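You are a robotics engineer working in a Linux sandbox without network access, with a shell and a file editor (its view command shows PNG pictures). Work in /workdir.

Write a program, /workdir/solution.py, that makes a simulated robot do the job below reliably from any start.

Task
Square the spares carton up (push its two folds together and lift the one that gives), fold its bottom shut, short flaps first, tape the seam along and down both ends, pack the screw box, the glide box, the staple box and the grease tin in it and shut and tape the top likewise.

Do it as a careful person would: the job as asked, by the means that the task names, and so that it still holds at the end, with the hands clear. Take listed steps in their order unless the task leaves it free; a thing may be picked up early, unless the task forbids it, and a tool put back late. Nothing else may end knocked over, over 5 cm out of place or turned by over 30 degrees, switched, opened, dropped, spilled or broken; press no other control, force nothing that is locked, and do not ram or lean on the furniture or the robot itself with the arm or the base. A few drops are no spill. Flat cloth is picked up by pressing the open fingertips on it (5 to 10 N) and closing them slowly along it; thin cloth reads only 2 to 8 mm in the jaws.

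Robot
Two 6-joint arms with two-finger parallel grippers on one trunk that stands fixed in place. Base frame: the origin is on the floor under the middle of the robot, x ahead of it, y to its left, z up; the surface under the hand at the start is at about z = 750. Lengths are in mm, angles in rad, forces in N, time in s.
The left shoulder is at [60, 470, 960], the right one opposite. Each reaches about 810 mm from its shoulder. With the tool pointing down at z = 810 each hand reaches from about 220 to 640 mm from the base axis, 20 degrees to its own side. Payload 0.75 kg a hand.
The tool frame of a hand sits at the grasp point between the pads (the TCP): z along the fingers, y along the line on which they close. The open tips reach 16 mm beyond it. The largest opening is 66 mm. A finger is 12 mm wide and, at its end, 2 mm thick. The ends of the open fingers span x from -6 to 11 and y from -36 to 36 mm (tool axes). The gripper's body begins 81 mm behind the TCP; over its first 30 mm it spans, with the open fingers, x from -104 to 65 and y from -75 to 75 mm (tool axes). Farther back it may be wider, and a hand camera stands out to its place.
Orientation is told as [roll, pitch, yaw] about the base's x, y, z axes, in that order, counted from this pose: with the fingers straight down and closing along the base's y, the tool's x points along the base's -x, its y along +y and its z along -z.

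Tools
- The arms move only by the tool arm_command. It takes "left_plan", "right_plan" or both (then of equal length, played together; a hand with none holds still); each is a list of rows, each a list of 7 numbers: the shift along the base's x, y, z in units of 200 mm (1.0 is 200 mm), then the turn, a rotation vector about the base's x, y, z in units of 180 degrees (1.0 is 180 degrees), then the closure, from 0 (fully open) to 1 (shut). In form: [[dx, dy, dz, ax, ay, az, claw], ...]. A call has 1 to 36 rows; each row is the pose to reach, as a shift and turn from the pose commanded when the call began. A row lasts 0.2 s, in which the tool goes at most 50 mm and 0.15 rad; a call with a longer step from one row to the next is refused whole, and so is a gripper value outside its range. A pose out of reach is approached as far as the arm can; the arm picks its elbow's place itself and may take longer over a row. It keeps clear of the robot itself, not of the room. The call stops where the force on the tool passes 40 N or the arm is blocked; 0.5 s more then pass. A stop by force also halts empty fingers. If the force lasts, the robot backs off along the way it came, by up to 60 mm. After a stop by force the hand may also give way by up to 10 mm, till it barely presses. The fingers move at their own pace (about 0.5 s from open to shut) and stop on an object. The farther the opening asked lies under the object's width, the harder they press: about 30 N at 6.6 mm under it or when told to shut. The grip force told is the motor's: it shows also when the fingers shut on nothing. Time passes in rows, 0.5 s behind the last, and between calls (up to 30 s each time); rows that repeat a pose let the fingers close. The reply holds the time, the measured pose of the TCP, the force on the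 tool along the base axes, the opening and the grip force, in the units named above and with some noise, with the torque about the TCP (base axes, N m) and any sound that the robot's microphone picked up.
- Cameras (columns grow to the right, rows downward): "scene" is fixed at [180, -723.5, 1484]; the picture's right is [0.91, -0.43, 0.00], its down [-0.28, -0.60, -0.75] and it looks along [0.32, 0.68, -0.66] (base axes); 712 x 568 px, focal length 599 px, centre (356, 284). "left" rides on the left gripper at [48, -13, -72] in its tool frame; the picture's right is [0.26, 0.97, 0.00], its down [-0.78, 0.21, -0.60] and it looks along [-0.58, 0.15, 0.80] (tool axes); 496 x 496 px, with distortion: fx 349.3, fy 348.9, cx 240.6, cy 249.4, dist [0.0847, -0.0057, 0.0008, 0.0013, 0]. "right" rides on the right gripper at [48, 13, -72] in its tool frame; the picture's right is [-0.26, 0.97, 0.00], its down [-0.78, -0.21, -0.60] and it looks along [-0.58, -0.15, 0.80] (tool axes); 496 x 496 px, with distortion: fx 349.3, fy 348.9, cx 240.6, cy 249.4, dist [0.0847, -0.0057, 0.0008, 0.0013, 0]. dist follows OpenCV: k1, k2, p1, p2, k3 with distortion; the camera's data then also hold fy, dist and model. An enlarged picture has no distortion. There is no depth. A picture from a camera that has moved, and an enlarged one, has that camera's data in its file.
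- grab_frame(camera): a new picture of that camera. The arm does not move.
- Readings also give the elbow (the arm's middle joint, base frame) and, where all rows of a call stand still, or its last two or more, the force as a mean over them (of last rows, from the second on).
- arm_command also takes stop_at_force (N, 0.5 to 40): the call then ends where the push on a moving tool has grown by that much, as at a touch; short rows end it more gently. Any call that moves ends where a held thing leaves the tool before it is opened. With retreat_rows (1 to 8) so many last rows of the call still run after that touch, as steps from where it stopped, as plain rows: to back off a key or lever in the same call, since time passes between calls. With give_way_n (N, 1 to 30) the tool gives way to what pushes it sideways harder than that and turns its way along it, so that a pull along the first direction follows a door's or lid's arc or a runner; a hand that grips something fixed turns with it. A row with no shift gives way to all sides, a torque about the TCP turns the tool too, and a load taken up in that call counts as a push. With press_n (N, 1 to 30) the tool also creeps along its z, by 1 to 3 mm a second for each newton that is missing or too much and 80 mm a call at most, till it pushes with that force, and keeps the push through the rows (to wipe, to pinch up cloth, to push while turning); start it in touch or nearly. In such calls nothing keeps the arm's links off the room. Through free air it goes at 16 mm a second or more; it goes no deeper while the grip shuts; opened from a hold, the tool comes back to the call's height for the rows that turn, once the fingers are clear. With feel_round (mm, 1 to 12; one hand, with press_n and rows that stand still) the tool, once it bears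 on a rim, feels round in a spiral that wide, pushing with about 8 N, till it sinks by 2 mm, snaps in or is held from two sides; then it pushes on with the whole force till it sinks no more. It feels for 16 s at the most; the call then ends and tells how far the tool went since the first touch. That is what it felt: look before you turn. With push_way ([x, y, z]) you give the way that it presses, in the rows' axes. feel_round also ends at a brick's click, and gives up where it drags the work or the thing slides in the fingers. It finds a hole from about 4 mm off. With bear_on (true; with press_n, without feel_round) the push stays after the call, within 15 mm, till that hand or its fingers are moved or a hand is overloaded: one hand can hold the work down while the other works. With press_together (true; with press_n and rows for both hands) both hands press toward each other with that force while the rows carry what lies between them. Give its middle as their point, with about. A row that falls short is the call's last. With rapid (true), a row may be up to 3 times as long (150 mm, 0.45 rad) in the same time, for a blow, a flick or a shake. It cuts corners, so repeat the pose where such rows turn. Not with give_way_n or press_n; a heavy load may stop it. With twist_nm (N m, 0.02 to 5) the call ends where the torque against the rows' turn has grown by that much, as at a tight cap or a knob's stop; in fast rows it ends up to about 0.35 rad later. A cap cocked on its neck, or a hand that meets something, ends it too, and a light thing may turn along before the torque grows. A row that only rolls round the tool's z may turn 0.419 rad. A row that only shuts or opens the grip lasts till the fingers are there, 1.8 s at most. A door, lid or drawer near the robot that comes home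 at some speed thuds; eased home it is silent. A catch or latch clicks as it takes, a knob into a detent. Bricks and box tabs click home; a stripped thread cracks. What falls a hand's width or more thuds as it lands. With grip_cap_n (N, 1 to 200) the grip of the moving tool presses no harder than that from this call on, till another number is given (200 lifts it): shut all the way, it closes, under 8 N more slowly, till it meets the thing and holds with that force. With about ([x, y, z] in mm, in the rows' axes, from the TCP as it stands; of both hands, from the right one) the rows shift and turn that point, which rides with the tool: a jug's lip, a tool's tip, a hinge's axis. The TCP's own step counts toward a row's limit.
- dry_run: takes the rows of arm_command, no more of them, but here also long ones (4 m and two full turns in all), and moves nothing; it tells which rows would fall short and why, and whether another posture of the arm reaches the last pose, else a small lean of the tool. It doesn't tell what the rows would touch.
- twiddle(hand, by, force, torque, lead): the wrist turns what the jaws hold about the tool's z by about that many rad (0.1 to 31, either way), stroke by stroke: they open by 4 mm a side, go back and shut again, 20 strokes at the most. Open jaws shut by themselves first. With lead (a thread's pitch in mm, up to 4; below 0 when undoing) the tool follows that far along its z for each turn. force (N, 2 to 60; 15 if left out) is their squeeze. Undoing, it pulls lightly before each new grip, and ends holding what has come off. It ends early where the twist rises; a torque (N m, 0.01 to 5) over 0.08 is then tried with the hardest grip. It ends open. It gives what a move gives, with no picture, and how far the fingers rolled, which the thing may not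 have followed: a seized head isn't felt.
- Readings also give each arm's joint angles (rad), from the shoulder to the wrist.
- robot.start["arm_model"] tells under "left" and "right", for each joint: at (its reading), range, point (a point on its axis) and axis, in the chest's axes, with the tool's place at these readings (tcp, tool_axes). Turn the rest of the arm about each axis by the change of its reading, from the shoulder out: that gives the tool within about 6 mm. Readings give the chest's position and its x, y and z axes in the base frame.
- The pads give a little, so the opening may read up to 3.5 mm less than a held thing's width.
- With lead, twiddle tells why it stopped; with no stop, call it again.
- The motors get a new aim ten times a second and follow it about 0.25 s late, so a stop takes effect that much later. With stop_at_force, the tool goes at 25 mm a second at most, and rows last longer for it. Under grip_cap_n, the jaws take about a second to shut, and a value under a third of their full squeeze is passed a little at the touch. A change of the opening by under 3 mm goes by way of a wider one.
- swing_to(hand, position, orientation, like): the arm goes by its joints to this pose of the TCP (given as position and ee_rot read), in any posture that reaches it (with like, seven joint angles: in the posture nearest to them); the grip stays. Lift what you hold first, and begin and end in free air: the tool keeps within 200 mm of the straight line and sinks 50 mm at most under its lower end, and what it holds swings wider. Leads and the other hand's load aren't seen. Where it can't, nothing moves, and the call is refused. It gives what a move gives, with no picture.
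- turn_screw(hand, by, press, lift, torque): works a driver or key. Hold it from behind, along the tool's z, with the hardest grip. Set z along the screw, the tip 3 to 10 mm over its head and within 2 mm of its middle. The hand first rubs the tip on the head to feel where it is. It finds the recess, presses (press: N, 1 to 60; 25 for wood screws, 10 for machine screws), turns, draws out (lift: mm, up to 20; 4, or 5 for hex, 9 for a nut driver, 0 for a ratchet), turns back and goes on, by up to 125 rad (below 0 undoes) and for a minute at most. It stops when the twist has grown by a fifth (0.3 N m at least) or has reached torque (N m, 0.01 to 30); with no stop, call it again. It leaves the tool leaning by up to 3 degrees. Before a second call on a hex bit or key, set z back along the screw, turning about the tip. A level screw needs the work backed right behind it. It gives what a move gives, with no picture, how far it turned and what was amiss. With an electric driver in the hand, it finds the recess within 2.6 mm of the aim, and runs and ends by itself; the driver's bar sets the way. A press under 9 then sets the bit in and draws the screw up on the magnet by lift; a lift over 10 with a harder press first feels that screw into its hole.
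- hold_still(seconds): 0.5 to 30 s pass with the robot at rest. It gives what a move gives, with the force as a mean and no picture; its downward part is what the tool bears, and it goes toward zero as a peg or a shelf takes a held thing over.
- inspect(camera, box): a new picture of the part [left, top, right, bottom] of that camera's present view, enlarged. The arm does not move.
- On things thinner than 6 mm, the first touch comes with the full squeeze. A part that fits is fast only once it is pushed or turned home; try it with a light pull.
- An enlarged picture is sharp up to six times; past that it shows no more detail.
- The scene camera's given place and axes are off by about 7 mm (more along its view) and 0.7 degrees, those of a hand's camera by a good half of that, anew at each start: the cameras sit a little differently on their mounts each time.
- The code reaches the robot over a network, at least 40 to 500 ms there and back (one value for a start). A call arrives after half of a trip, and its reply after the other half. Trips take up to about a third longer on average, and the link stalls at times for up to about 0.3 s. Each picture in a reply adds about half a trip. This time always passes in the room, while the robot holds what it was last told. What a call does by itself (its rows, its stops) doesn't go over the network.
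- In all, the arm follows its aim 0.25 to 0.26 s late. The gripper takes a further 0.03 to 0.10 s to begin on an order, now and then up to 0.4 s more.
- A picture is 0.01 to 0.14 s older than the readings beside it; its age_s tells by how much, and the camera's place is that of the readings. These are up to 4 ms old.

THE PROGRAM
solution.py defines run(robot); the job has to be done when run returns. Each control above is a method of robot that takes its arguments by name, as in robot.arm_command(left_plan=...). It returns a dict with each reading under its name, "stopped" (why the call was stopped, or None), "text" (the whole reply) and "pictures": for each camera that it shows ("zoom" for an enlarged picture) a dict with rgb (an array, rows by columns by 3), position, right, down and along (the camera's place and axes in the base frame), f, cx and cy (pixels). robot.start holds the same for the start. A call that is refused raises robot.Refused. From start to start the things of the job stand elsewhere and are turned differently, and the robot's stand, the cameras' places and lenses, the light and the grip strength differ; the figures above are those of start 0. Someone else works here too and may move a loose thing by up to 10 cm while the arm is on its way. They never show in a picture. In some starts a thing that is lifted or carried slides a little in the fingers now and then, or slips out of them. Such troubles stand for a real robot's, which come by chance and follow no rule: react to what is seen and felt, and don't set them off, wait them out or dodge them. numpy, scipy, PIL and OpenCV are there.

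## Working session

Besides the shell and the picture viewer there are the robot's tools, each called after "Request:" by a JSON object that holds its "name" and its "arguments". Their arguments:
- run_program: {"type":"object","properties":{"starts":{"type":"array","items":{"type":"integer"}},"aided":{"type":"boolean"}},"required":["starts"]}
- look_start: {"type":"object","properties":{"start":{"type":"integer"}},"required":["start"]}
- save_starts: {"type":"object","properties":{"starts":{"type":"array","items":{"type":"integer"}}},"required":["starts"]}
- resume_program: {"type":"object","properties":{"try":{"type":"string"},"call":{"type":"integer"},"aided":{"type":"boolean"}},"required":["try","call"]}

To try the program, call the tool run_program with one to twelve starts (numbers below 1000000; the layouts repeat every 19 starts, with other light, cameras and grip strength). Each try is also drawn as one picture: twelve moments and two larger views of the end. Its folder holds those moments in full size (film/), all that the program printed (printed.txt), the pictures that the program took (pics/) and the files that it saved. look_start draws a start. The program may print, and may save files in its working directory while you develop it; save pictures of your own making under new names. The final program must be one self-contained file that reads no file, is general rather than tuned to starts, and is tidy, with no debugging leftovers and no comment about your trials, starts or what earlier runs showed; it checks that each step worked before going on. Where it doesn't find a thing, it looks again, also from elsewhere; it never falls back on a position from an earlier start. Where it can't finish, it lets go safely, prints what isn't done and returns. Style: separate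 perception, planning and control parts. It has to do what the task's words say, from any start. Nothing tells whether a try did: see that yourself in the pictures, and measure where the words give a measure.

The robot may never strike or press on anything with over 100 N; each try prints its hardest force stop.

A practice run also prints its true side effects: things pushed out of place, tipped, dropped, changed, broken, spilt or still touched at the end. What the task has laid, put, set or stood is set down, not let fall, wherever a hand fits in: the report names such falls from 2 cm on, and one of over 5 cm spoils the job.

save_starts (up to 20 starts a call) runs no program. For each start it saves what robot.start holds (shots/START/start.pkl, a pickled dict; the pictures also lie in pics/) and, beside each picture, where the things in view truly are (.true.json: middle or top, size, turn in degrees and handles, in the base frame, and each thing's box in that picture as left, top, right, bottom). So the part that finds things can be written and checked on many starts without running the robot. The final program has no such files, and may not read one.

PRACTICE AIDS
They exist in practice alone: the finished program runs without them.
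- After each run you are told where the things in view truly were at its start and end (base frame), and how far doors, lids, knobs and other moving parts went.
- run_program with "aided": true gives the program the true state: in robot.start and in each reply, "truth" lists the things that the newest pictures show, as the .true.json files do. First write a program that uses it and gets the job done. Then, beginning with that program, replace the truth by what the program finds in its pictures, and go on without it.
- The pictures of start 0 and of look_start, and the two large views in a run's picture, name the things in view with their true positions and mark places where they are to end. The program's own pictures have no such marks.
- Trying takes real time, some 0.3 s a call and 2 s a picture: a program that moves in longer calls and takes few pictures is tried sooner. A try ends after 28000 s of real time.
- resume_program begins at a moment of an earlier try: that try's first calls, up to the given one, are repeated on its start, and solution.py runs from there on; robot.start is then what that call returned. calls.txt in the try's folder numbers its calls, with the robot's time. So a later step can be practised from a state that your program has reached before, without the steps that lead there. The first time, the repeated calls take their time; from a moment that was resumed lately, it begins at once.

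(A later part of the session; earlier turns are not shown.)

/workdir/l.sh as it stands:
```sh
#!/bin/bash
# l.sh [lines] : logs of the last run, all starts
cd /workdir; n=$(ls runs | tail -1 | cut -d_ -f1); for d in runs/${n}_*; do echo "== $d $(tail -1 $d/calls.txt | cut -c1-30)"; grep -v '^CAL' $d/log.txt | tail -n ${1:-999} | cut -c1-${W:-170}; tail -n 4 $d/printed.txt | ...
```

```bash
cd /workdir && W=200 ./l.sh
```

```text
== runs/076_start0 163 343.1 s swing_to
== find the things 0 t=0 c=0
    survey doubt 2.4 t=41 c=26
    disc carton [429,-222,750,-101,1,0,0,0,0] m=0.97 d=0.2 Lo | true 428,-224,756 yaw -101 
    disc glide box [396,290,754,-26] m=0.64 d=0.4 | true 397,285,781 yaw 154
    disc screw box [449,161,754,-26] m=0.76 d=0.4 | true 449,157,771 yaw 154
    disc staple box [488,245,754,-26] m=0.76 d=0.4 | true 488,240,768 yaw 154
    disc grease tin [355,207,754,-4] m=0.78 d=0.5 | true 356,203,774 yaw 64
    disc tape gun [499,-570,750,0] m=0.82 d=1.0 | true 496,-570,779 yaw 0.0
    see carton [429,-221,750,-101,2,0,0,0,0] m=0.81 d=0.3 Lo | true 428,-224,756 yaw -101  t=77 c=33
== square the carton up 0 t=77 c=33
    lift_fold done  [-0.3, 0.0] t=101 c=48
    overbend done   t=118 c=54
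    see carton [441,-142,749,-104,78,0,-2,0,0] m=0.94 d=0.5 Lo | true 440,-144,828 yaw -104 lw79 t=124 c=58
== stand it bottom up 0 t=124 c=58
    carry done   t=157 c=70
    see carton [398,-140,747,-88,89,-1,0,0,2] m=0.87 d=0.5 So | true 400,-141,874 yaw -88 lw90 t=173 c=77
== place it for folding 0 t=173 c=77
    carry done   t=202 c=88
    see carton [394,-152,747,-48,87,-1,-3,-1,2] m=0.90 d=0.5 So | true 394,-153,874 yaw -48 lw88 t=217 c=95
== fold the bottom shut 0 t=217 c=95
      ! stopped 231.8 stopped in row 2 (left hand): the held thing left the tool; the commanded pose is now the measured one
   TROUBLE Slip('stopped in row 2 (left hand): the held thing left the tool; the commanded pose is now the measured one') t=232 c=103 @ move:1105 < fold_short_flaps:1322 < fold:1584 < <lambda>:1467
     t=232 | l p=310,-85,893 e=0,0,0 a=0.0 F=2,-4,-2 o=24.4 | r p=481,-225,891 e=0,0,0 a=0.0 F=3,1,-2 o=19.5
      !  left hand out of reach, approached as far as the arm can row 4 (row 4: the arm is stretched; short by 13.0 mm and 0.017 rad)
    see carton [395,-160,747,-49,87,90,90,-2,-1] m=0.89 d=0.5 So | true 395,-162,874 yaw -49 lbf97 lw87 rbf98 t=253 c=114
== fold the bottom shut 1 t=253 c=114
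      ! stopped 267.9 stopped in row 3 (right hand): the held thing left the tool; the commanded pose is now the measured one
   TROUBLE Slip('stopped in row 3 (right hand): the held thing left the tool; the commanded pose is now the measured one') t=268 c=122 @ move:1105 < fold_short_flaps:1322 < fold:1584 < <lambda>:1467
     t=268 | l p=311,-89,883 e=0,0,0 a=0.0 F=3,-7,0 o=21.1 | r p=479,-232,886 e=0,0,0 a=0.0 F=-6,-3,1 o=24.0
      !  left hand out of reach, approached as far as the arm can row 4 (row 4: the arm is stretched; short by 17.0 mm and 0.017 rad)
    see carton [398,-164,747,-50,87,90,90,-1,-1] m=0.91 d=0.5 So | true 398,-166,874 yaw -50 lbf103 lw87 rbf104 t=290 c=133
== fold the bottom shut 2 t=290 c=133
    fold_short_flaps done   t=308 c=143
    see carton [394,-161,747,-53,87,90,90,-1,0] m=0.90 d=0.5 So | true 394,-164,874 yaw -53 lbf105 lw87 rbf106 t=312 c=147
    short left 106
    short right 106
    fold_long_flaps done   t=328 c=154
    see carton [399,-148,747,-45,87,88,88,31,45] m=0.82 d=0.4 So | true 398,-151,874 yaw -45 lbf96 fbf46 lw87 bbf31 rbf95 btf7 t=332 c=158
END t=343 c=163
Trouble in letting go: left hand out of reach, approached as far as the arm can
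Trouble on try 2 to fold the bottom shut: stopped in row 3 (right hand): the held thing left the tool; the commanded pose is now the measured one
Trouble in letting go: left hand out of reach, approached as far as the arm can
Not done: fold the bottom shut, tape the bottom, lay it on its side, stand it upright, place it for packing, open its flaps wide, pack the glide box, pack the screw box, pack the staple box, pack the 
== runs/076_start13 455 964.2 s swing_to
== find the things 0 t=0 c=0
    survey doubt 2.4 t=46 c=26
    disc carton [440,-141,750,-83,1,0,0,0,0] m=0.95 d=0.2 Lo | true 443,-142,756 yaw -83 
    disc glide box [368,391,753,24] m=0.66 d=0.5 | true 372,388,781 yaw 204
    disc screw box [500,349,754,24] m=0.68 d=0.6 | true 504,346,771 yaw 204
    disc staple box [461,432,754,24] m=0.71 d=0.7 | true 465,429,768 yaw 204
    disc grease tin [405,307,753,-3] m=0.84 d=0.6 | true 409,304,774 yaw 114
    disc tape gun [494,-471,750,0] m=0.87 d=0.5 | true 496,-470,779 yaw 0.0
    see carton [440,-140,750,-83,2,0,0,0,0] m=0.74 d=0.4 Lo | true 443,-142,756 yaw -83  t=84 c=33
    see carton [441,-141,750,-83,2,0,0,0,0] m=0.78 d=0.2 Lo | true 443,-142,756 yaw -83  t=88 c=36
== square the carton up 0 t=88 c=36
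   TROUBLE Trouble('the fold has not given') t=120 c=53 @ lift_fold:1251 < square_up:1553
     t=120 | l p=414,64,769 e=-2,1,-4 a=0.6 F=10,-11,-7 o=0.1 | r p=466,-312,790 e=-1,0,-3 a=0.3 F=10,3,-6 o=65.9
    see carton [439,-141,750,-84,2,3,0,1,2] m=0.93 d=0.5 Lo | true 443,-142,756 yaw -83  t=139 c=62
== square the carton up 1 t=139 c=62
    lift_fold done  [1.3, -0.2] t=167 c=77
      ! stopped 169.6 stopped in row 8 (right hand): the arm was blocked (hand on something outside); the commanded pose is now the measured o
   TROUBLE Trouble('stopped in row 8 (right hand): the arm was blocked (hand on something outside); the commanded pose is now the measured one') t=170 c=79 @ move:1105 < together:1110 < overbend:1264 
     t=170 | l p=426,53,779 e=0,0,0 a=0.0 F=-8,9,2 o=0.0 | r p=468,-285,875 e=0,0,0 a=0.0 F=4,1,1 o=66.1
    see carton [435,-142,751,-86,2,4,0,2,1] m=0.91 d=0.5 Lo | true 444,-142,757 yaw -83 btf4 t=188 c=88
== square the carton up 2 t=188 c=88
    lift_fold done  [0.4, -0.5] t=217 c=104
    overbend done   t=234 c=110
    see carton [428,-74,749,-85,79,-1,-1,-1,2] m=0.73 d=0.4 Lo | true 432,-74,828 yaw -86 lw80 btf6 rtf-4 t=240 c=114
    see carton [428,-74,748,-85,79,-2,-1,-1,7] m=0.73 d=0.3 Lo | true 432,-74,828 yaw -86 lw80 btf6 rtf-4 t=248 c=117
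== stand it bottom up 0 t=248 c=117
    carry done   t=290 c=129
    see carton [395,-137,748,-88,89,1,-3,0,1] m=0.79 d=0.5 So | true 399,-141,874 yaw -88 lw90 btf6 rtf-4 t=307 c=136
== place it for folding 0 t=307 c=136
    carry done   t=339 c=148
    see carton [390,-153,747,-49,88,-1,-3,-1,1] m=0.75 d=0.6 So | true 393,-153,874 yaw -49 lw89 btf7 rtf-4 t=356 c=155
    see carton [390,-152,747,-49,88,-1,-1,-1,1] m=0.79 d=0.5 So | true 393,-153,874 yaw -49 lw89 btf7 rtf-4 t=361 c=158
== fold the bottom shut 0 t=361 c=158
      ! stopped 378.4 stopped in row 2 (right hand): the held thing left the tool; the commanded pose is now the measured one
   TROUBLE Slip('stopped in row 2 (right hand): the held thing left the tool; the commanded pose is now the measured one') t=378 c=166 @ move:1105 < fold_short_flaps:1322 < fold:1584 < <lambda>:1467
     t=378 | l p=308,-84,891 e=0,0,0 a=0.0 F=5,-9,-3 o=22.8 | r p=474,-226,888 e=0,0,0 a=0.0 F=4,2,-3 o=23.9
      !  left hand out of reach, approached as far as the arm can row 5 (row 5: the arm is stretched; short by 9.0 mm and 0.0 rad)
    see carton [390,-161,746,-48,87,90,90,-2,2] m=0.76 d=0.5 So | true 394,-162,874 yaw -48 lbf89 lw87 btf8 rbf93 rtf-4 t=401 c=177
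== fold the bottom shut 1 t=401 c=177
    fold_short_flaps done   t=423 c=187
    see carton [387,-156,747,-51,87,90,90,-1,2] m=0.74 d=0.5 So | true 390,-158,874 yaw -51 lbf104 lw87 btf8 rbf104 rtf-4 t=428 c=191
    see carton [387,-157,747,-51,87,90,90,-1,2] m=0.75 d=0.4 So | true 390,-158,874 yaw -51 lbf104 lw87 btf8 rbf104 rtf-4 t=432 c=194
    short left 104
    short right 104
    fold_long_flaps done   t=451 c=201
    see carton [395,-136,747,-44,88,88,88,26,44] m=0.79 d=0.4 So | true 397,-138,874 yaw -44 lbf93 fbf47 lw89 bbf26 btf9 rbf92 rtf-5 t=455 c=205
== fold the bottom shut 2 t=455 c=205
    fold_long_flaps done   t=473 c=212
    see carton [384,-142,748,-42,89,88,88,47,49] m=0.84 d=0.4 So | true 387,-142,874 yaw -42 lbf94 fbf50 lw90 bbf48 btf9 rbf92 rtf-5 t=478 c=216
== tape the bottom 0 t=478 c=216
    see tape gun [494,-470,750,0] m=0.86 d=0.8 | true 496,-470,779 yaw 0.0 t=484 c=218
    conf tape gun [494,-470,748,0] m=0.74 d=0.3 | true 496,-470,779 yaw 0.0 t=494 c=221
    take_gun done   t=508 c=226
    hold [-200.5, 33.2, -10.4] [-1.4, -1.8, 0.2] t=526 c=233
    see carton [384,-140,748,-42,89,88,88,49,48] m=0.86 d=0.5 So | true 387,-142,874 yaw -42 lbf94 fbf50 lw90 bbf48 btf9 rbf92 rtf-5 t=529 c=235
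      strip 150,-30,23,0,0 lead -2,6,8 F 14,13,-2
          want 143,1,-25 read 146,-8,-37 TRUE 146,-9,-37 lean 26 yaw 0.3 tilt 0.0 slip -1,0,0 box 2,2,1 -0.2 L 8,-3,20
      strip 136,-43,23,0,0 lead -1,7,10 F 14,13,-3
          want 128,1,-38 read 127,1,-41 TRUE 128,0,-42 lean 26 yaw 0.3 tilt -0.1 slip -1,0,0 box 3,2,1 -0.4 L 8,-3,19
      ~ 547.2 heard: rip
      strip 126,-45,23,-6,0 lead -1,7,11 F -3,-9,-7
          want 101,6,-27 read 100,6,-29 TRUE 126,-7,-49 lean 23 yaw 5.6 tilt -0.9 slip -7,-3,9 box 3,2,1 -0.4 L 6,-2,19
      ~ 550.2 heard: rip, rip
      strip 126,2,23,-4,1 lead -1,-1,2 F 1,2,-9
          want 103,5,18 read 77,16,31 TRUE 94,9,15 lean 27 yaw 3.1 tilt -2.0 slip -6,-1,6 box 3,2,0 -0.4 L 5,-2,18
      strip 90,18,-4,0,0 lead 4,4,6 F 5,12,2
          want 84,1,19 read 77,-6,13 TRUE 83,-12,11 lean -2 yaw 1.5 tilt 0.9 slip -2,-1,1 box 3,2,0 -0.4 L 5,-2,18
      ~ 556.8 heard: rip
      strip 78,12,-9,0,-9 lead 2,7,6 F 4,10,8
          want 74,1,12 read 77,-3,13 TRUE 83,-14,11 lean -8 yaw 4.1 tilt 1.8 slip -5,-2,1 box 2,3,0 -0.2 L 4,-2,20
      ~ 559.6 heard: rip
      strip 24,12,-9,0,-9 lead 1,8,6 F 2,9,6
          want 20,1,12 read 22,-1,13 TRUE 26,-12,11 lean -8 yaw 4.4 tilt 1.9 slip -5,-1,1 box 2,3,0 -0.4 L 2,-1,18
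      ~ 574.2 heard: snap
      strip -88,12,-9,0,-9 lead 3,5,6 F 3,-8,-4
          want -92,1,12 read -95,5,11 TRUE -95,-19,11 lean -7 yaw 4.1 tilt 1.9 slip -4,-2,-1 box 2,15,-1 -0.9 L 0,-1,21
      strip -100,12,-9,0,-6 lead 6,5,6 F 2,-5,-6
          want -104,1,12 read -108,2,11 TRUE -108,-24,11 lean -6 yaw 5.7 tilt 1.9 slip -6,-2,-1 box 2,15,-1 -0.9 L -1,0,22
      strip -136,-12,-54,0,0 lead 7,6,12 F -1,1,2
          want -128,6,-4 read -130,4,-12 TRUE -129,-21,-15 lean -54 yaw 5.8 tilt 5.0 slip -3,-2,-2 box 2,15,-1 -1.1 L 0,0,22
      strip -126,-18,-54,6,0 lead 7,7,15 F -19,11,-5
          want -106,17,4 read -105,15,0 TRUE -128,-28,-26 lean -49 yaw -0.4 tilt 2.0 slip 8,-8,-11 box 2,15,-1 -1.1 L 0,-1,19
      strip -126,-36,-54,6,0 lead 7,8,13 F -9,0,1
          want -106,17,-14 read -102,17,-11 TRUE -126,-29,-38 lean -50 yaw -2.5 tilt 1.0 slip 11,-9,-11 box 2,15,-1 -1.1 L 0,1,21
      strip -126,-64,-54,6,0 lead 7,8,12 F -8,0,0
          want -106,17,-42 read -102,17,-40 TRUE -127,-29,-70 lean -49 yaw -2.7 tilt 1.1 slip 12,-9,-12 box 2,15,-1 -1.1 L 0,0,21
      strip -126,-64,-42,6,0 lead 7,6,7 F -16,9,-5
          want -102,18,-46 read -97,21,-39 TRUE -130,-26,-65 lean -38 yaw -1.7 tilt 1.1 slip 11,-9,-12 box 2,15,-1 -1.1 L 1,0,21
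      strip -126,-54,-32,5,0 lead 7,2,2 F -15,8,0
          want -100,17,-41 read -98,21,-34 TRUE -133,-26,-53 lean -28 yaw -1.8 tilt 1.0 slip 12,-10,-12 box 2,15,-1 -1.1 L 1,1,20
      strip -156,-50,-30,0,0 lead 4,1,6 F 7,-8,-7
          want -150,3,-48 read -146,4,-53 TRUE -166,-27,-63 lean -25 yaw -3.0 tilt 1.0 slip 5,-5,-7 box 2,15,-1 -1.3 L 1,1,19
    lay_strip done   t=597 c=277
    put_gun done   t=625 c=289
    see carton [376,-146,748,-43,90,90,90,90,90] m=0.80 d=0.4 So | true 380,-146,874 yaw -44 lbf94 fbf90 lw90 bbf90 btf8 rbf94 rtf-5 t=637 c=294
    cover [0.4099999964237213, 0.0, 1.0]
== tape the bottom 1 t=637 c=294
    see tape gun [497,-463,749,3] m=0.83 d=1.0 | true 497,-464,781 yaw 3.0 t=642 c=296
    conf tape gun [496,-462,751,3] m=0.50 d=0.4 | true 497,-464,781 yaw 3.0 t=652 c=299
    take_gun done   t=666 c=304
    hold [-201.0, 33.3, -11.3] [3.6, -0.6, -0.7] t=683 c=311
    see carton [377,-144,749,-44,89,90,90,90,90] m=0.89 d=0.5 So | true 380,-146,874 yaw -44 lbf94 fbf90 lw90 bbf90 btf8 rbf94 rtf-5 t=686 c=313
      strip 150,-30,23,0,0 lead -1,6,8 F 14,13,-3
          want 143,2,-25 read 144,-7,-37 TRUE 144,-8,-36 lean 26 yaw -0.9 tilt -0.1 slip -1,0,-1 box 2,2,1 0.2 L 9,-4,20
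      strip 136,-43,23,0,0 lead -1,7,10 F 12,13,-2
          want 128,2,-38 read 129,0,-41 TRUE 128,-2,-40 lean 26 yaw 0.3 tilt -0.9 slip -2,0,-1 box 2,2,1 0.2 L 6,-4,21
      ~ 705.0 heard: rip
      strip 126,-45,23,-6,0 lead -1,7,11 F 0,-8,-7
          want 101,6,-27 read 105,6,-28 TRUE 125,3,-46 lean 23 yaw -0.7 tilt -1.2 slip -2,0,7 box 2,2,1 0.2 L 5,-3,20
      ~ 708.5 heard: rip
      strip 126,2,23,-4,1 lead -1,0,1 F 6,6,-7
          want 103,5,18 read 80,15,33 TRUE 95,7,18 lean 28 yaw 1.4 tilt -0.9 slip -4,-1,6 box 2,3,1 -0.1 L 4,-2,19
      strip 90,18,-4,0,0 lead 5,2,4 F 3,11,1
          want 84,1,19 read 76,-2,14 TRUE 79,-7,10 lean -2 yaw 0.7 tilt 0.1 slip -1,-1,1 box 2,3,1 -0.1 L 2,-3,20
      ~ 714.8 heard: rip
      strip 78,12,-9,0,-9 lead 3,6,4 F 3,7,6
          want 74,1,12 read 77,-5,12 TRUE 76,-8,9 lean -7 yaw -2.6 tilt 0.1 slip 2,-1,0 box 2,3,1 -0.1 L 4,-1,20
      ~ 717.6 heard: rip
      strip 24,12,-9,0,-9 lead 1,7,4 F 2,6,4
          want 20,1,12 read 23,-1,13 TRUE 19,-8,10 lean -6 yaw 0.3 tilt 1.0 slip -1,-1,-1 box 2,3,1 -0.1 L 4,-2,20
      ~ 728.2 heard: rip
      ~ 732.1 heard: snap
      strip -88,12,-9,0,-9 lead 5,5,4 F 3,-7,-2
          want -92,1,12 read -97,4,10 TRUE -102,-22,10 lean -5 yaw 3.2 tilt 1.9 slip 0,-2,-2 box 2,11,-1 -4.3 L 1,0,19
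      strip -100,12,-9,0,-6 lead 9,5,4 F 1,-2,-3
          want -104,1,12 read -110,0,9 TRUE -115,-24,7 lean -5 yaw 1.9 tilt 1.9 slip 2,-2,-2 box 2,11,0 -4.3 L 1,0,22
      strip -136,-12,-54,0,0 lead 6,6,11 F -2,1,0
          want -127,6,-4 read -123,5,-14 TRUE -127,-23,-23 lean -52 yaw 5.5 tilt 2.0 slip 2,-3,-3 box 2,11,0 -4.3 L 2,1,22
      strip -126,-18,-54,6,0 lead 6,6,13 F -18,11,-5
          want -106,18,5 read -103,17,2 TRUE -126,-28,-28 lean -49 yaw 0.8 tilt 0.0 slip 12,-9,-11 box 2,11,0 -4.3 L 1,0,21
      strip -126,-36,-54,6,0 lead 6,7,12 F -5,-1,1
          want -106,18,-13 read -100,16,-12 TRUE -126,-31,-46 lean -49 yaw -0.2 tilt 0.0 slip 13,-9,-12 box 2,11,0 -4.3 L 1,0,21
      strip -126,-64,-54,6,0 lead 6,7,11 F -7,-1,0
          want -106,18,-41 read -100,17,-40 TRUE -126,-31,-74 lean -49 yaw -1.9 tilt -0.9 slip 15,-10,-12 box 2,11,0 -4.3 L 1,0,21
      strip -126,-64,-42,6,0 lead 6,4,5 F -17,9,-3
          want -102,18,-46 read -94,22,-37 TRUE -126,-29,-65 lean -39 yaw -0.7 tilt 0.1 slip 14,-10,-13 box 2,11,0 -4.3 L 1,1,21
      strip -126,-54,-32,5,0 lead 6,2,1 F -14,8,-2
          want -100,17,-41 read -97,20,-35 TRUE -134,-30,-57 lean -27 yaw -2.0 tilt 0.1 slip 16,-11,-13 box 2,11,0 -4.3 L 1,0,20
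      strip -156,-50,-30,0,0 lead 4,2,5 F 8,-7,-7
          want -150,3,-48 read -147,3,-54 TRUE -171,-31,-66 lean -23 yaw -1.9 tilt 0.1 slip 8,-5,-8 box 2,11,0 -4.3 L 0,1,21
    lay_strip done   t=755 c=355
    put_gun done   t=783 c=367
    see carton [372,-149,748,-45,90,90,90,90,90] m=0.82 d=0.4 So | true 375,-149,874 yaw -45 lbf94 fbf90 lw90 bbf91 btf8 rbf94 rtf-5 t=794 c=372
    cover [0.47999998927116394, 0.0, 1.0]
== tape the bottom 2 t=794 c=372
    see tape gun [498,-462,748,4] m=0.83 d=0.9 | true 498,-463,781 yaw 4.0 t=800 c=374
    conf tape gun [496,-461,750,4] m=0.45 d=0.4 | true 498,-463,781 yaw 4.0 t=810 c=377
    take_gun done   t=824 c=382
    hold [-199.3, 33.3, -15.4] [4.3, 2.1, -1.6] t=840 c=389
    see carton [372,-147,749,-45,89,90,90,90,90] m=0.89 d=0.5 So | true 375,-149,874 yaw -45 lbf94 fbf90 lw90 bbf91 btf8 rbf94 rtf-5 t=844 c=391
      strip 150,-30,23,0,0 lead 0,5,7 F 13,13,-3
          want 143,1,-25 read 144,-5,-36 TRUE 138,-6,-32 lean 28 yaw 0.2 tilt -1.0 slip -2,1,-2 box 3,1,1 0.2 L -7,2,18
      strip 136,-43,23,0,0 lead -2,7,10 F 12,12,-3
          want 128,1,-38 read 130,-1,-43 TRUE 125,-1,-40 lean 27 yaw 0.3 tilt -1.0 slip -2,0,-2 box 3,1,1 0.2 L -6,2,19
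      ~ 862.5 heard: rip
      strip 126,-45,23,-6,0 lead -2,7,11 F 4,-3,-2
          want 101,6,-27 read 103,5,-28 TRUE 126,0,-48 lean 22 yaw 0.8 tilt -0.9 slip -3,-1,8 box 3,1,1 0.2 L -6,2,21
      ~ 865.9 heard: rip, rip
      strip 126,2,23,-4,1 lead -2,1,2 F 2,4,-8
          want 103,5,18 read 80,14,32 TRUE 83,2,27 lean 32 yaw 3.2 tilt -1.0 slip -6,-2,1 box 3,2,1 0.1 L -4,2,19
      strip 90,18,-4,0,0 lead 4,3,6 F 4,11,3
          want 84,1,19 read 76,-2,13 TRUE 83,-14,10 lean -3 yaw 5.5 tilt 1.9 slip -6,-2,2 box 3,2,1 0.1 L -5,1,19
      ~ 872.4 heard: rip
      strip 78,12,-9,0,-9 lead 4,7,6 F 3,9,8
          want 74,1,12 read 75,-5,13 TRUE 79,-14,10 lean -8 yaw 3.9 tilt 1.8 slip -5,-2,1 box 3,2,1 0.1 L -3,0,19
      ~ 875.1 heard: rip
      strip 24,12,-9,0,-9 lead 2,7,6 F 1,8,5
          want 20,1,12 read 23,0,13 TRUE 27,-10,10 lean -8 yaw 5.3 tilt 2.0 slip -6,-2,1 box 3,2,1 0.1 L -4,1,19
      ~ 889.9 heard: snap
      strip -88,12,-9,0,-9 lead 4,6,6 F 4,-7,-3
          want -92,1,12 read -95,2,12 TRUE -93,-21,9 lean -7 yaw 8.5 tilt 1.9 slip -5,-1,0 box 3,10,0 -4.3 L 0,1,22
      strip -100,12,-9,0,-6 lead 6,5,6 F 3,-5,-5
          want -104,1,12 read -107,2,11 TRUE -106,-23,9 lean -7 yaw 8.4 tilt 1.9 slip -5,-1,0 box 3,10,0 -4.3 L 1,0,20
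      strip -136,-12,-54,0,0 lead 3,6,12 F -1,1,0
          want -127,6,-4 read -123,5,-12 TRUE -131,-19,-25 lean -51 yaw 9.5 tilt 4.0 slip -2,-1,-5 box 2,10,0 -4.4 L 1,0,21
      strip -126,-18,-54,6,0 lead 3,7,14 F -19,10,-5
          want -105,17,5 read -105,16,1 TRUE -126,-30,-28 lean -50 yaw 0.2 tilt 0.0 slip 12,-9,-10 box 2,10,0 -4.4 L 1,0,20
      strip -126,-36,-54,6,0 lead 3,6,11 F -6,-1,1
          want -105,17,-13 read -101,19,-9 TRUE -126,-34,-41 lean -50 yaw -1.7 tilt 0.0 slip 14,-11,-12 box 2,10,0 -4.4 L 1,-1,20
      strip -126,-64,-54,6,0 lead 3,6,11 F -7,0,2
          want -105,17,-41 read -100,17,-40 TRUE -126,-38,-74 lean -49 yaw -3.1 tilt -0.0 slip 15,-12,-12 box 2,10,0 -4.4 L 1,0,20
      strip -126,-64,-42,6,0 lead 3,5,4 F -16,9,-3
          want -101,18,-46 read -95,20,-36 TRUE -128,-36,-66 lean -39 yaw -2.1 tilt 1.0 slip 15,-12,-13 box 2,10,0 -4.4 L 1,0,20
      strip -126,-54,-32,5,0 lead 3,4,0 F -15,7,0
          want -99,17,-41 read -97,18,-35 TRUE -134,-34,-58 lean -28 yaw 2.6 tilt 2.1 slip 11,-10,-13 box 2,10,0 -4.4 L 0,0,20
      strip -156,-50,-30,0,0 lead 5,4,6 F 8,-8,-7
          want -150,3,-48 read -152,3,-57 TRUE -168,-35,-67 lean -25 yaw -1.8 tilt 1.1 slip 7,-6,-5 box 2,10,0 -4.4 L 0,0,21
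    lay_strip done   t=913 c=433
    put_gun done   t=940 c=445
    see carton [366,-152,748,-47,89,90,90,90,90] m=0.82 d=0.4 So | true 370,-152,874 yaw -47 lbf94 fbf90 lw90 bbf91 btf8 rbf94 rtf-5 t=951 c=450
    cover [0.47999998927116394, 0.0, 1.0]
END t=964 c=455
Trouble on try 2 to square the carton up: stopped in row 8 (right hand): the arm was blocked (hand on something outside); the commanded pose is now the measured one
Trouble on try 1 to fold the bottom shut: stopped in row 2 (right hand): the held thing left the tool; the commanded pose is now the measured one
Trouble in letting go: left hand out of reach, approached as far as the arm can
Not done: tape the bottom, lay it on its side, stand it upright, place it for packing, open its flaps wide, pack the glide box, pack the screw box, pack the staple box, pack the grease tin, fold the t
== runs/076_start15 108 251.9 s swing_to
== find the things 0 t=0 c=0
    survey doubt 2.4 t=51 c=26
    disc carton [357,-241,750,-89,0,0,0,0,0] m=0.70 d=0.3 Lo | true 364,-238,756 yaw -88 
    disc glide box [288,149,754,-77] m=0.80 d=0.4 | true 288,149,781 yaw -77
    disc screw box [355,271,754,-78] m=0.79 d=0.4 | true 354,271,771 yaw -77
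    disc staple box [266,249,755,-78] m=0.76 d=0.5 | true 265,248,768 yaw -77
    disc grease tin [378,169,753,-9] m=0.88 d=0.5 | true 378,170,774 yaw -167
    disc tape gun [389,-573,748,0] m=0.87 d=0.9 | true 395,-569,779 yaw 1.0
    see carton [360,-240,750,-88,0,0,0,0,0] m=0.84 d=0.3 Lo | true 364,-238,756 yaw -88  t=90 c=33
== square the carton up 0 t=90 c=33
   TROUBLE Trouble('the fold has not given') t=127 c=51 @ lift_fold:1251 < square_up:1553
     t=127 | l p=357,-33,768 e=0,1,-4 a=0.5 F=11,-14,-5 o=0.2 | r p=367,-414,790 e=-2,1,-2 a=0.6 F=-1,1,-8 o=66.0
    see carton [355,-269,749,-81,2,-3,2,2,6] m=0.85 d=0.5 Lo | true 358,-267,756 yaw -80  t=148 c=60
== square the carton up 1 t=148 c=60
    lift_fold done  [-0.7, -2.6] t=181 c=76
      ! stopped 183.2 stopped in row 3 (right hand): the force on the tool passed its limit at 40 N (the readings are from after the stop); th
   TROUBLE Trouble('stopped in row 3 (right hand): the force on the tool passed its limit at 40 N (the readings are from after the stop); the commanded pose is n t=183 c=78 @ move:1105 < together:1110
     t=183 | l p=333,-77,772 e=0,0,0 a=0.0 F=4,-6,1 o=0.1 | r p=370,-426,837 e=0,0,0 a=0.0 F=-2,1,0 o=66.1
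      ! stopped 187.3 stopped in row 5 (left hand): the force on the tool passed its limit at 40 N (the readings are from after the stop); the
      ~ 188.7 heard: thud
    see carton [338,-287,749,-87,1,-3,2,2,6] m=0.94 d=0.4 Lo | true 342,-285,756 yaw -86  t=209 c=89
== square the carton up 2 t=209 c=89
   TROUBLE Trouble('a finger has come down on something other than the table') t=227 c=97 @ lift_fold:1232 < square_up:1553
     t=227 | l p=332,-81,774 e=0,0,-2 a=0.2 F=10,-17,-6 o=0.0 | r p=348,-461,803 e=-1,0,-3 a=0.5 F=-1,1,-7 o=65.8
END t=252 c=108
Trouble on try 2 to square the carton up: stopped in row 3 (right hand): the force on the tool passed its limit at 40 N (the readings are from after the stop); the commanded pose is now the measured o
Trouble in letting go: stopped in row 5 (left hand): the force on the tool passed its limit at 40 N (the readings are from after the stop); the commanded pose is now the measured one
Trouble on try 3 to square the carton up: a finger has come down on something other than the table
Not done: square the carton up, stand it bottom up, place it for folding, fold the bottom shut, tape the bottom, lay it on its side, stand it upright, place it for packing, open its flaps wide, pack t
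== runs/076_start2 164 375.8 s swing_to
== find the things 0 t=0 c=0
    survey doubt 2.4 t=46 c=26
    disc carton [339,-45,750,-91,2,0,0,0,0] m=0.94 d=0.2 Lo | true 339,-48,756 yaw -91 
    disc glide box [435,331,753,79] m=0.74 d=0.5 | true 438,326,781 yaw 78
    disc screw box [324,247,754,78] m=0.77 d=0.4 | true 327,243,771 yaw 78
    disc staple box [414,231,754,79] m=0.85 d=0.3 | true 417,226,768 yaw 78
    disc grease tin [345,350,753,3] m=0.77 d=0.8 | true 348,345,774 yaw -12
    disc tape gun [449,-418,751,0] m=0.80 d=0.6 | true 446,-420,779 yaw 0.0
    see carton [339,-44,750,-91,2,0,0,0,0] m=0.90 d=0.3 Lo | true 339,-48,756 yaw -91  t=82 c=33
== square the carton up 0 t=82 c=33
    lift_fold done  [0.0, 1.7] t=110 c=48
    overbend done   t=127 c=54
    see carton [340,23,749,-91,79,-1,-2,-1,0] m=0.91 d=0.4 Lo | true 341,20,828 yaw -92 lw79 t=134 c=58
== stand it bottom up 0 t=134 c=58
    carry done   t=170 c=71
    see carton [324,-140,748,-69,88,-1,-1,0,0] m=0.95 d=0.5 So | true 322,-144,874 yaw -69 lw89 t=186 c=78
== place it for folding 0 t=186 c=78
    carry done   t=218 c=90
    see carton [322,-150,747,-50,89,0,-4,-1,-1] m=0.92 d=0.4 So | true 320,-154,874 yaw -50 lw89 t=234 c=97
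== fold the bottom shut 0 t=234 c=97
      ! stopped 249.9 stopped in row 2 (left hand): the held thing left the tool; the commanded pose is now the measured one
   TROUBLE Slip('stopped in row 2 (left hand): the held thing left the tool; the commanded pose is now the measured one') t=250 c=105 @ move:1105 < fold_short_flaps:1322 < fold:1584 < <lambda>:1467
     t=250 | l p=237,-82,892 e=0,0,0 a=0.0 F=2,-5,-3 o=20.3 | r p=405,-227,888 e=0,0,0 a=0.0 F=5,2,-2 o=22.7
    see carton [322,-159,747,-51,88,91,90,-1,0] m=0.85 d=0.4 So | true 321,-163,874 yaw -51 lw87 lbf96 rbf97 t=269 c=114
== fold the bottom shut 1 t=269 c=114
      ! stopped 286.1 stopped in row 3 (right hand): the held thing left the tool; the commanded pose is now the measured one
   TROUBLE Slip('stopped in row 3 (right hand): the held thing left the tool; the commanded pose is now the measured one') t=286 c=122 @ move:1105 < fold_short_flaps:1322 < fold:1584 < <lambda>:1467
     t=286 | l p=240,-88,886 e=0,0,0 a=0.0 F=-4,10,1 o=20.3 | r p=404,-235,886 e=0,0,0 a=0.0 F=-6,-5,1 o=21.4
    see carton [322,-163,748,-52,87,90,90,-1,0] m=0.86 d=0.4 So | true 322,-166,874 yaw -52 lw87 lbf106 rbf106 t=306 c=131
== fold the bottom shut 2 t=306 c=131
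    fold_short_flaps done   t=327 c=141
    see carton [319,-159,748,-55,87,90,90,-1,0] m=0.87 d=0.4 So | true 318,-162,874 yaw -55 lw87 lbf106 rbf106 t=332 c=145
    short left 106
    short right 106
    fold_long_flaps done   t=349 c=152
    see carton [355,-121,748,-39,86,88,88,32,34] m=0.63 d=0.5 So | true 353,-128,874 yaw -40 lw87 ftf-5 lbf96 fbf22 btf7 bbf30 rbf96 t=353 c=156
    see carton [351,-128,747,-41,89,88,88,27,25] m=0.63 d=0.5 So | true 353,-128,874 yaw -40 lw87 ftf-5 lbf96 fbf22 btf7 bbf30 rbf96 t=358 c=159
END t=376 c=164
Trouble on try 1 to fold the bottom shut: stopped in row 2 (left hand): the held thing left the tool; the commanded pose is now the measured one
Trouble on try 2 to fold the bottom shut: stopped in row 3 (right hand): the held thing left the tool; the commanded pose is now the measured one
Not done: fold the bottom shut, tape the bottom, lay it on its side, stand it upright, place it for packing, open its flaps wide, pack the glide box, pack the screw box, pack the staple box, pack the 
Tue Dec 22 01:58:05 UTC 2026
```

```bash
cd /workdir && cat an/calls.py lib.py py; ls runs/076_start13 runs/076_start15 | head -80
```

```text
from lib import *
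run,a,b=sys.argv[1],int(sys.argv[2]),int(sys.argv[3])
R=records(run); C=Calibration(pickle.load(open(glob.glob(f'/workdir/runs/{run}*/start.pkl')[0],'rb')))
F=Pose() if len(sys.argv)<5 else level(*map(float,sys.argv[4].split(',')))
tip=vec(3,0,16)
r0=lambda v:','.join('%d'%round(x) for x in v)
for i,(name,k,r,sent,err) in enumerate(R,1):
    if a<=i<=b and 'left_joint angles' in r:
        C.assume(err); s='%d %s t=%.0f n=%d'%(i,name[:5],r['t'],len(k.get('left_plan',k.get('right_plan',[]))))
        for h in SIDES:
            P=C.hand(h,joint_angles(r,h)); f=np.array(r.get(h+'_mean force',r[h+'_ft_force']))
            nxt=R[i][3][h] if i<len(R) else sent[h]
            lag=(read_pose(r,h)@tip-Pose(*nxt)@tip)@F.R
            s+=' | %s e=%s F=%s o=%.1f g=%.0f'%(r0(F.inv()@(P@tip)),r0(lag),r0(f@F.R),r[h+'_opening'],r[h+'_finger_force'])
        print(s, r['stopped'] or '')
import os; os.environ['OMP_NUM_THREADS']=os.environ['OPENBLAS_NUM_THREADS']='1'
import glob,pickle,json,time,sys
for f in sorted(glob.glob('/workdir/src/*.py')): exec(compile(open(f).read(),f,'exec'))
np.set_printoptions(precision=2,suppress=True,linewidth=200)
def trace(side, ways, show=True, n=8, flipped=False):
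    q0=None; worst=9; fast=0
    for i,(a,b) in enumerate(zip(ways[:1]+ways[:-1],ways)):
        for s in np.linspace(0,1,n+1)[1:]:
            P=a.toward(b,s); q=posture(side,P,flipped)
            if q0 is not None: fast=max(fast,np.abs(q-q0).max())
            q0=q; worst=min(worst,leeway(side,P,flipped))
        if show: print(i,P.p.round(),round(stretch(side,P)),q)
    return round(worst,2),round(fast,2)
def grid(ims,cols,h=None,out='/workdir/view/a.png'):
    h=h or ims[0].shape[0]; ims=[cv2.resize(i,(int(i.shape[1]*h/i.shape[0]),h),interpolation=cv2.INTER_AREA if i.shape[0]>h else cv2.INTER_CUBIC) for i in ims]
    rows=[np.hstack(ims[i:i+cols]) for i in range(0,len(ims),cols)]; W=max(r.shape[1] for r in rows)
    cv2.imwrite(out,np.vstack([np.pad(r,((0,0),(0,W-r.shape[1]),(0,0))) for r in rows])[:,:,::-1])
def records(run):
    out=[]; fh=open(glob.glob(f'/workdir/runs/{run}*/rec.pkl')[0],'rb')
    while True:
        try: out.append(pickle.load(fh))
        except EOFError: return out
def pictures(run):
    out=[]; R=records(run); C=Calibration(pickle.load(open(glob.glob(f'/workdir/runs/{run}*/start.pkl')[0],'rb'))); C.assume(R[-1][4] if len(R[-1][4])==34 else np.c_[R[-1][4][:24].reshape(2,12),np.zeros((2,5))].ravel()/C.SPREAD)
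    last=None
    for i,(name,k,r,sent,err) in enumerate(R):
        if 'left_joint angles' in r: last=r
        for n,p in r.get('pictures',{}).items():
            side=k['camera']
            if side not in SIDES or last is None: continue
            q=posture(side,camera_pose(p)@C.mount[side].inv(),joint_angles(last,side)[4]<0)
            P=Picture({**p,'rgb':cv2.imdecode(p['rgb'],1)},side,q,last[side+'_opening']); P.reply=r; P.cal=C; P.call=i; P.last=last
            P.truth={t['name'].replace('spares carton ', ''): t for t in r.get('truth', [])}; out.append(P)
    try: C._balance(out[:16])
    except Exception: pass
    C.cast={s:np.nan_to_num(c,nan=1) for s,c in C.cast.items()}
    for P in out: C.place(P)
    return out
def draw(shape,pic,k=1):
    im=cv2.resize(pic.rgb,None,fx=k,fy=k,interpolation=cv2.INTER_CUBIC); im[cv2.resize(pic.clear,None,fx=k,fy=k)<.5]//=2; im[cv2.resize(pic.clear,None,fx=k,fy=k)<.5,2]+=40
    for sh in shape if isinstance(shape,list) else [shape]:
        if sh is None: continue
        parts=sh.parts(); o=Outline(parts,pic)
        if len(o.rows)==0: continue
        g,pl=o.edges(parts,3)
        for p,gg,w in zip(pic.project(o.points(parts)),g,pl): cv2.circle(im,tuple(np.round(((p+.5)*k-.5)*4).astype(int)),5,(0,255,0) if w>.5 and abs(gg)<2.2 else (255,0,255),-1,shift=2)
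    return im
def survey_of(run):
    A=pictures(run); C=A[0].cal; f=f'/workdir/an/e_{run}.pkl'
    if os.path.exists(f): C.assume(pickle.load(open(f,'rb')))
    T={}
    for p in A: C.place(p); T.update(p.truth)
    return A,T
def true_item(T,n):
    t=T[n]; return Item(n,*t['centre'][:2],t['foot_top_z'][0],t['yaw']+90*(t['size'][1]>t['size'][0]))
def crop(im,c,r):
    c=np.nan_to_num(c)
    x,y=int(np.clip(c[0]-r,0,im.shape[1]-2*r)),int(np.clip(c[1]-r,0,im.shape[0]-2*r)); return im[y:y+2*r,x:x+2*r]
#!/bin/bash
cd /workdir; PYTHONPATH=/workdir:$PYTHONPATH exec python3 "$@"
runs/076_start13:
calls.txt
film
film.png
log.txt
pics
printed.txt
rec.pkl
solution.py
start.pkl
state_0.pkl
state_117.pkl
state_136.pkl
state_158.pkl
state_216.pkl
state_36.pkl
v01_trouble.jpg
v02_lift_fold.jpg
v03_trouble.jpg
v04_lift_fold.jpg
v05_overbend.jpg
v06_carry.jpg
v07_carry.jpg
v08_trouble.jpg
v09_fold_short_flaps.jpg
v10_fold_long_flaps.jpg
v11_fold_long_flaps.jpg
v12_take_gun.jpg
v13_tape.jpg
v14_tape.jpg
v15_tape.jpg
v16_tape.jpg
v17_tape.jpg
v18_tape.jpg
v19_tape.jpg
v20_tape.jpg
v21_tape.jpg
v22_tape.jpg
v23_tape.jpg
v24_tape.jpg
v25_tape.jpg
v26_tape.jpg
v27_tape.jpg
v28_tape.jpg
v29_lay_strip.jpg
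v30_put_gun.jpg
v31_take_gun.jpg
v32_tape.jpg
v33_tape.jpg
v34_tape.jpg
v35_tape.jpg
v36_tape.jpg
v37_tape.jpg
v38_tape.jpg
v39_tape.jpg
v40_tape.jpg
v41_tape.jpg
v42_tape.jpg
v43_tape.jpg
v44_tape.jpg
v45_tape.jpg
v46_tape.jpg
v47_tape.jpg
v48_lay_strip.jpg
v49_put_gun.jpg
v50_take_gun.jpg
v51_tape.jpg
v52_tape.jpg
v53_tape.jpg
v54_tape.jpg
v55_tape.jpg
v56_tape.jpg
v57_tape.jpg
v58_tape.jpg
v59_tape.jpg
v60_tape.jpg
v61_tape.jpg
v62_tape.jpg
v63_tape.jpg
v64_tape.jpg
```

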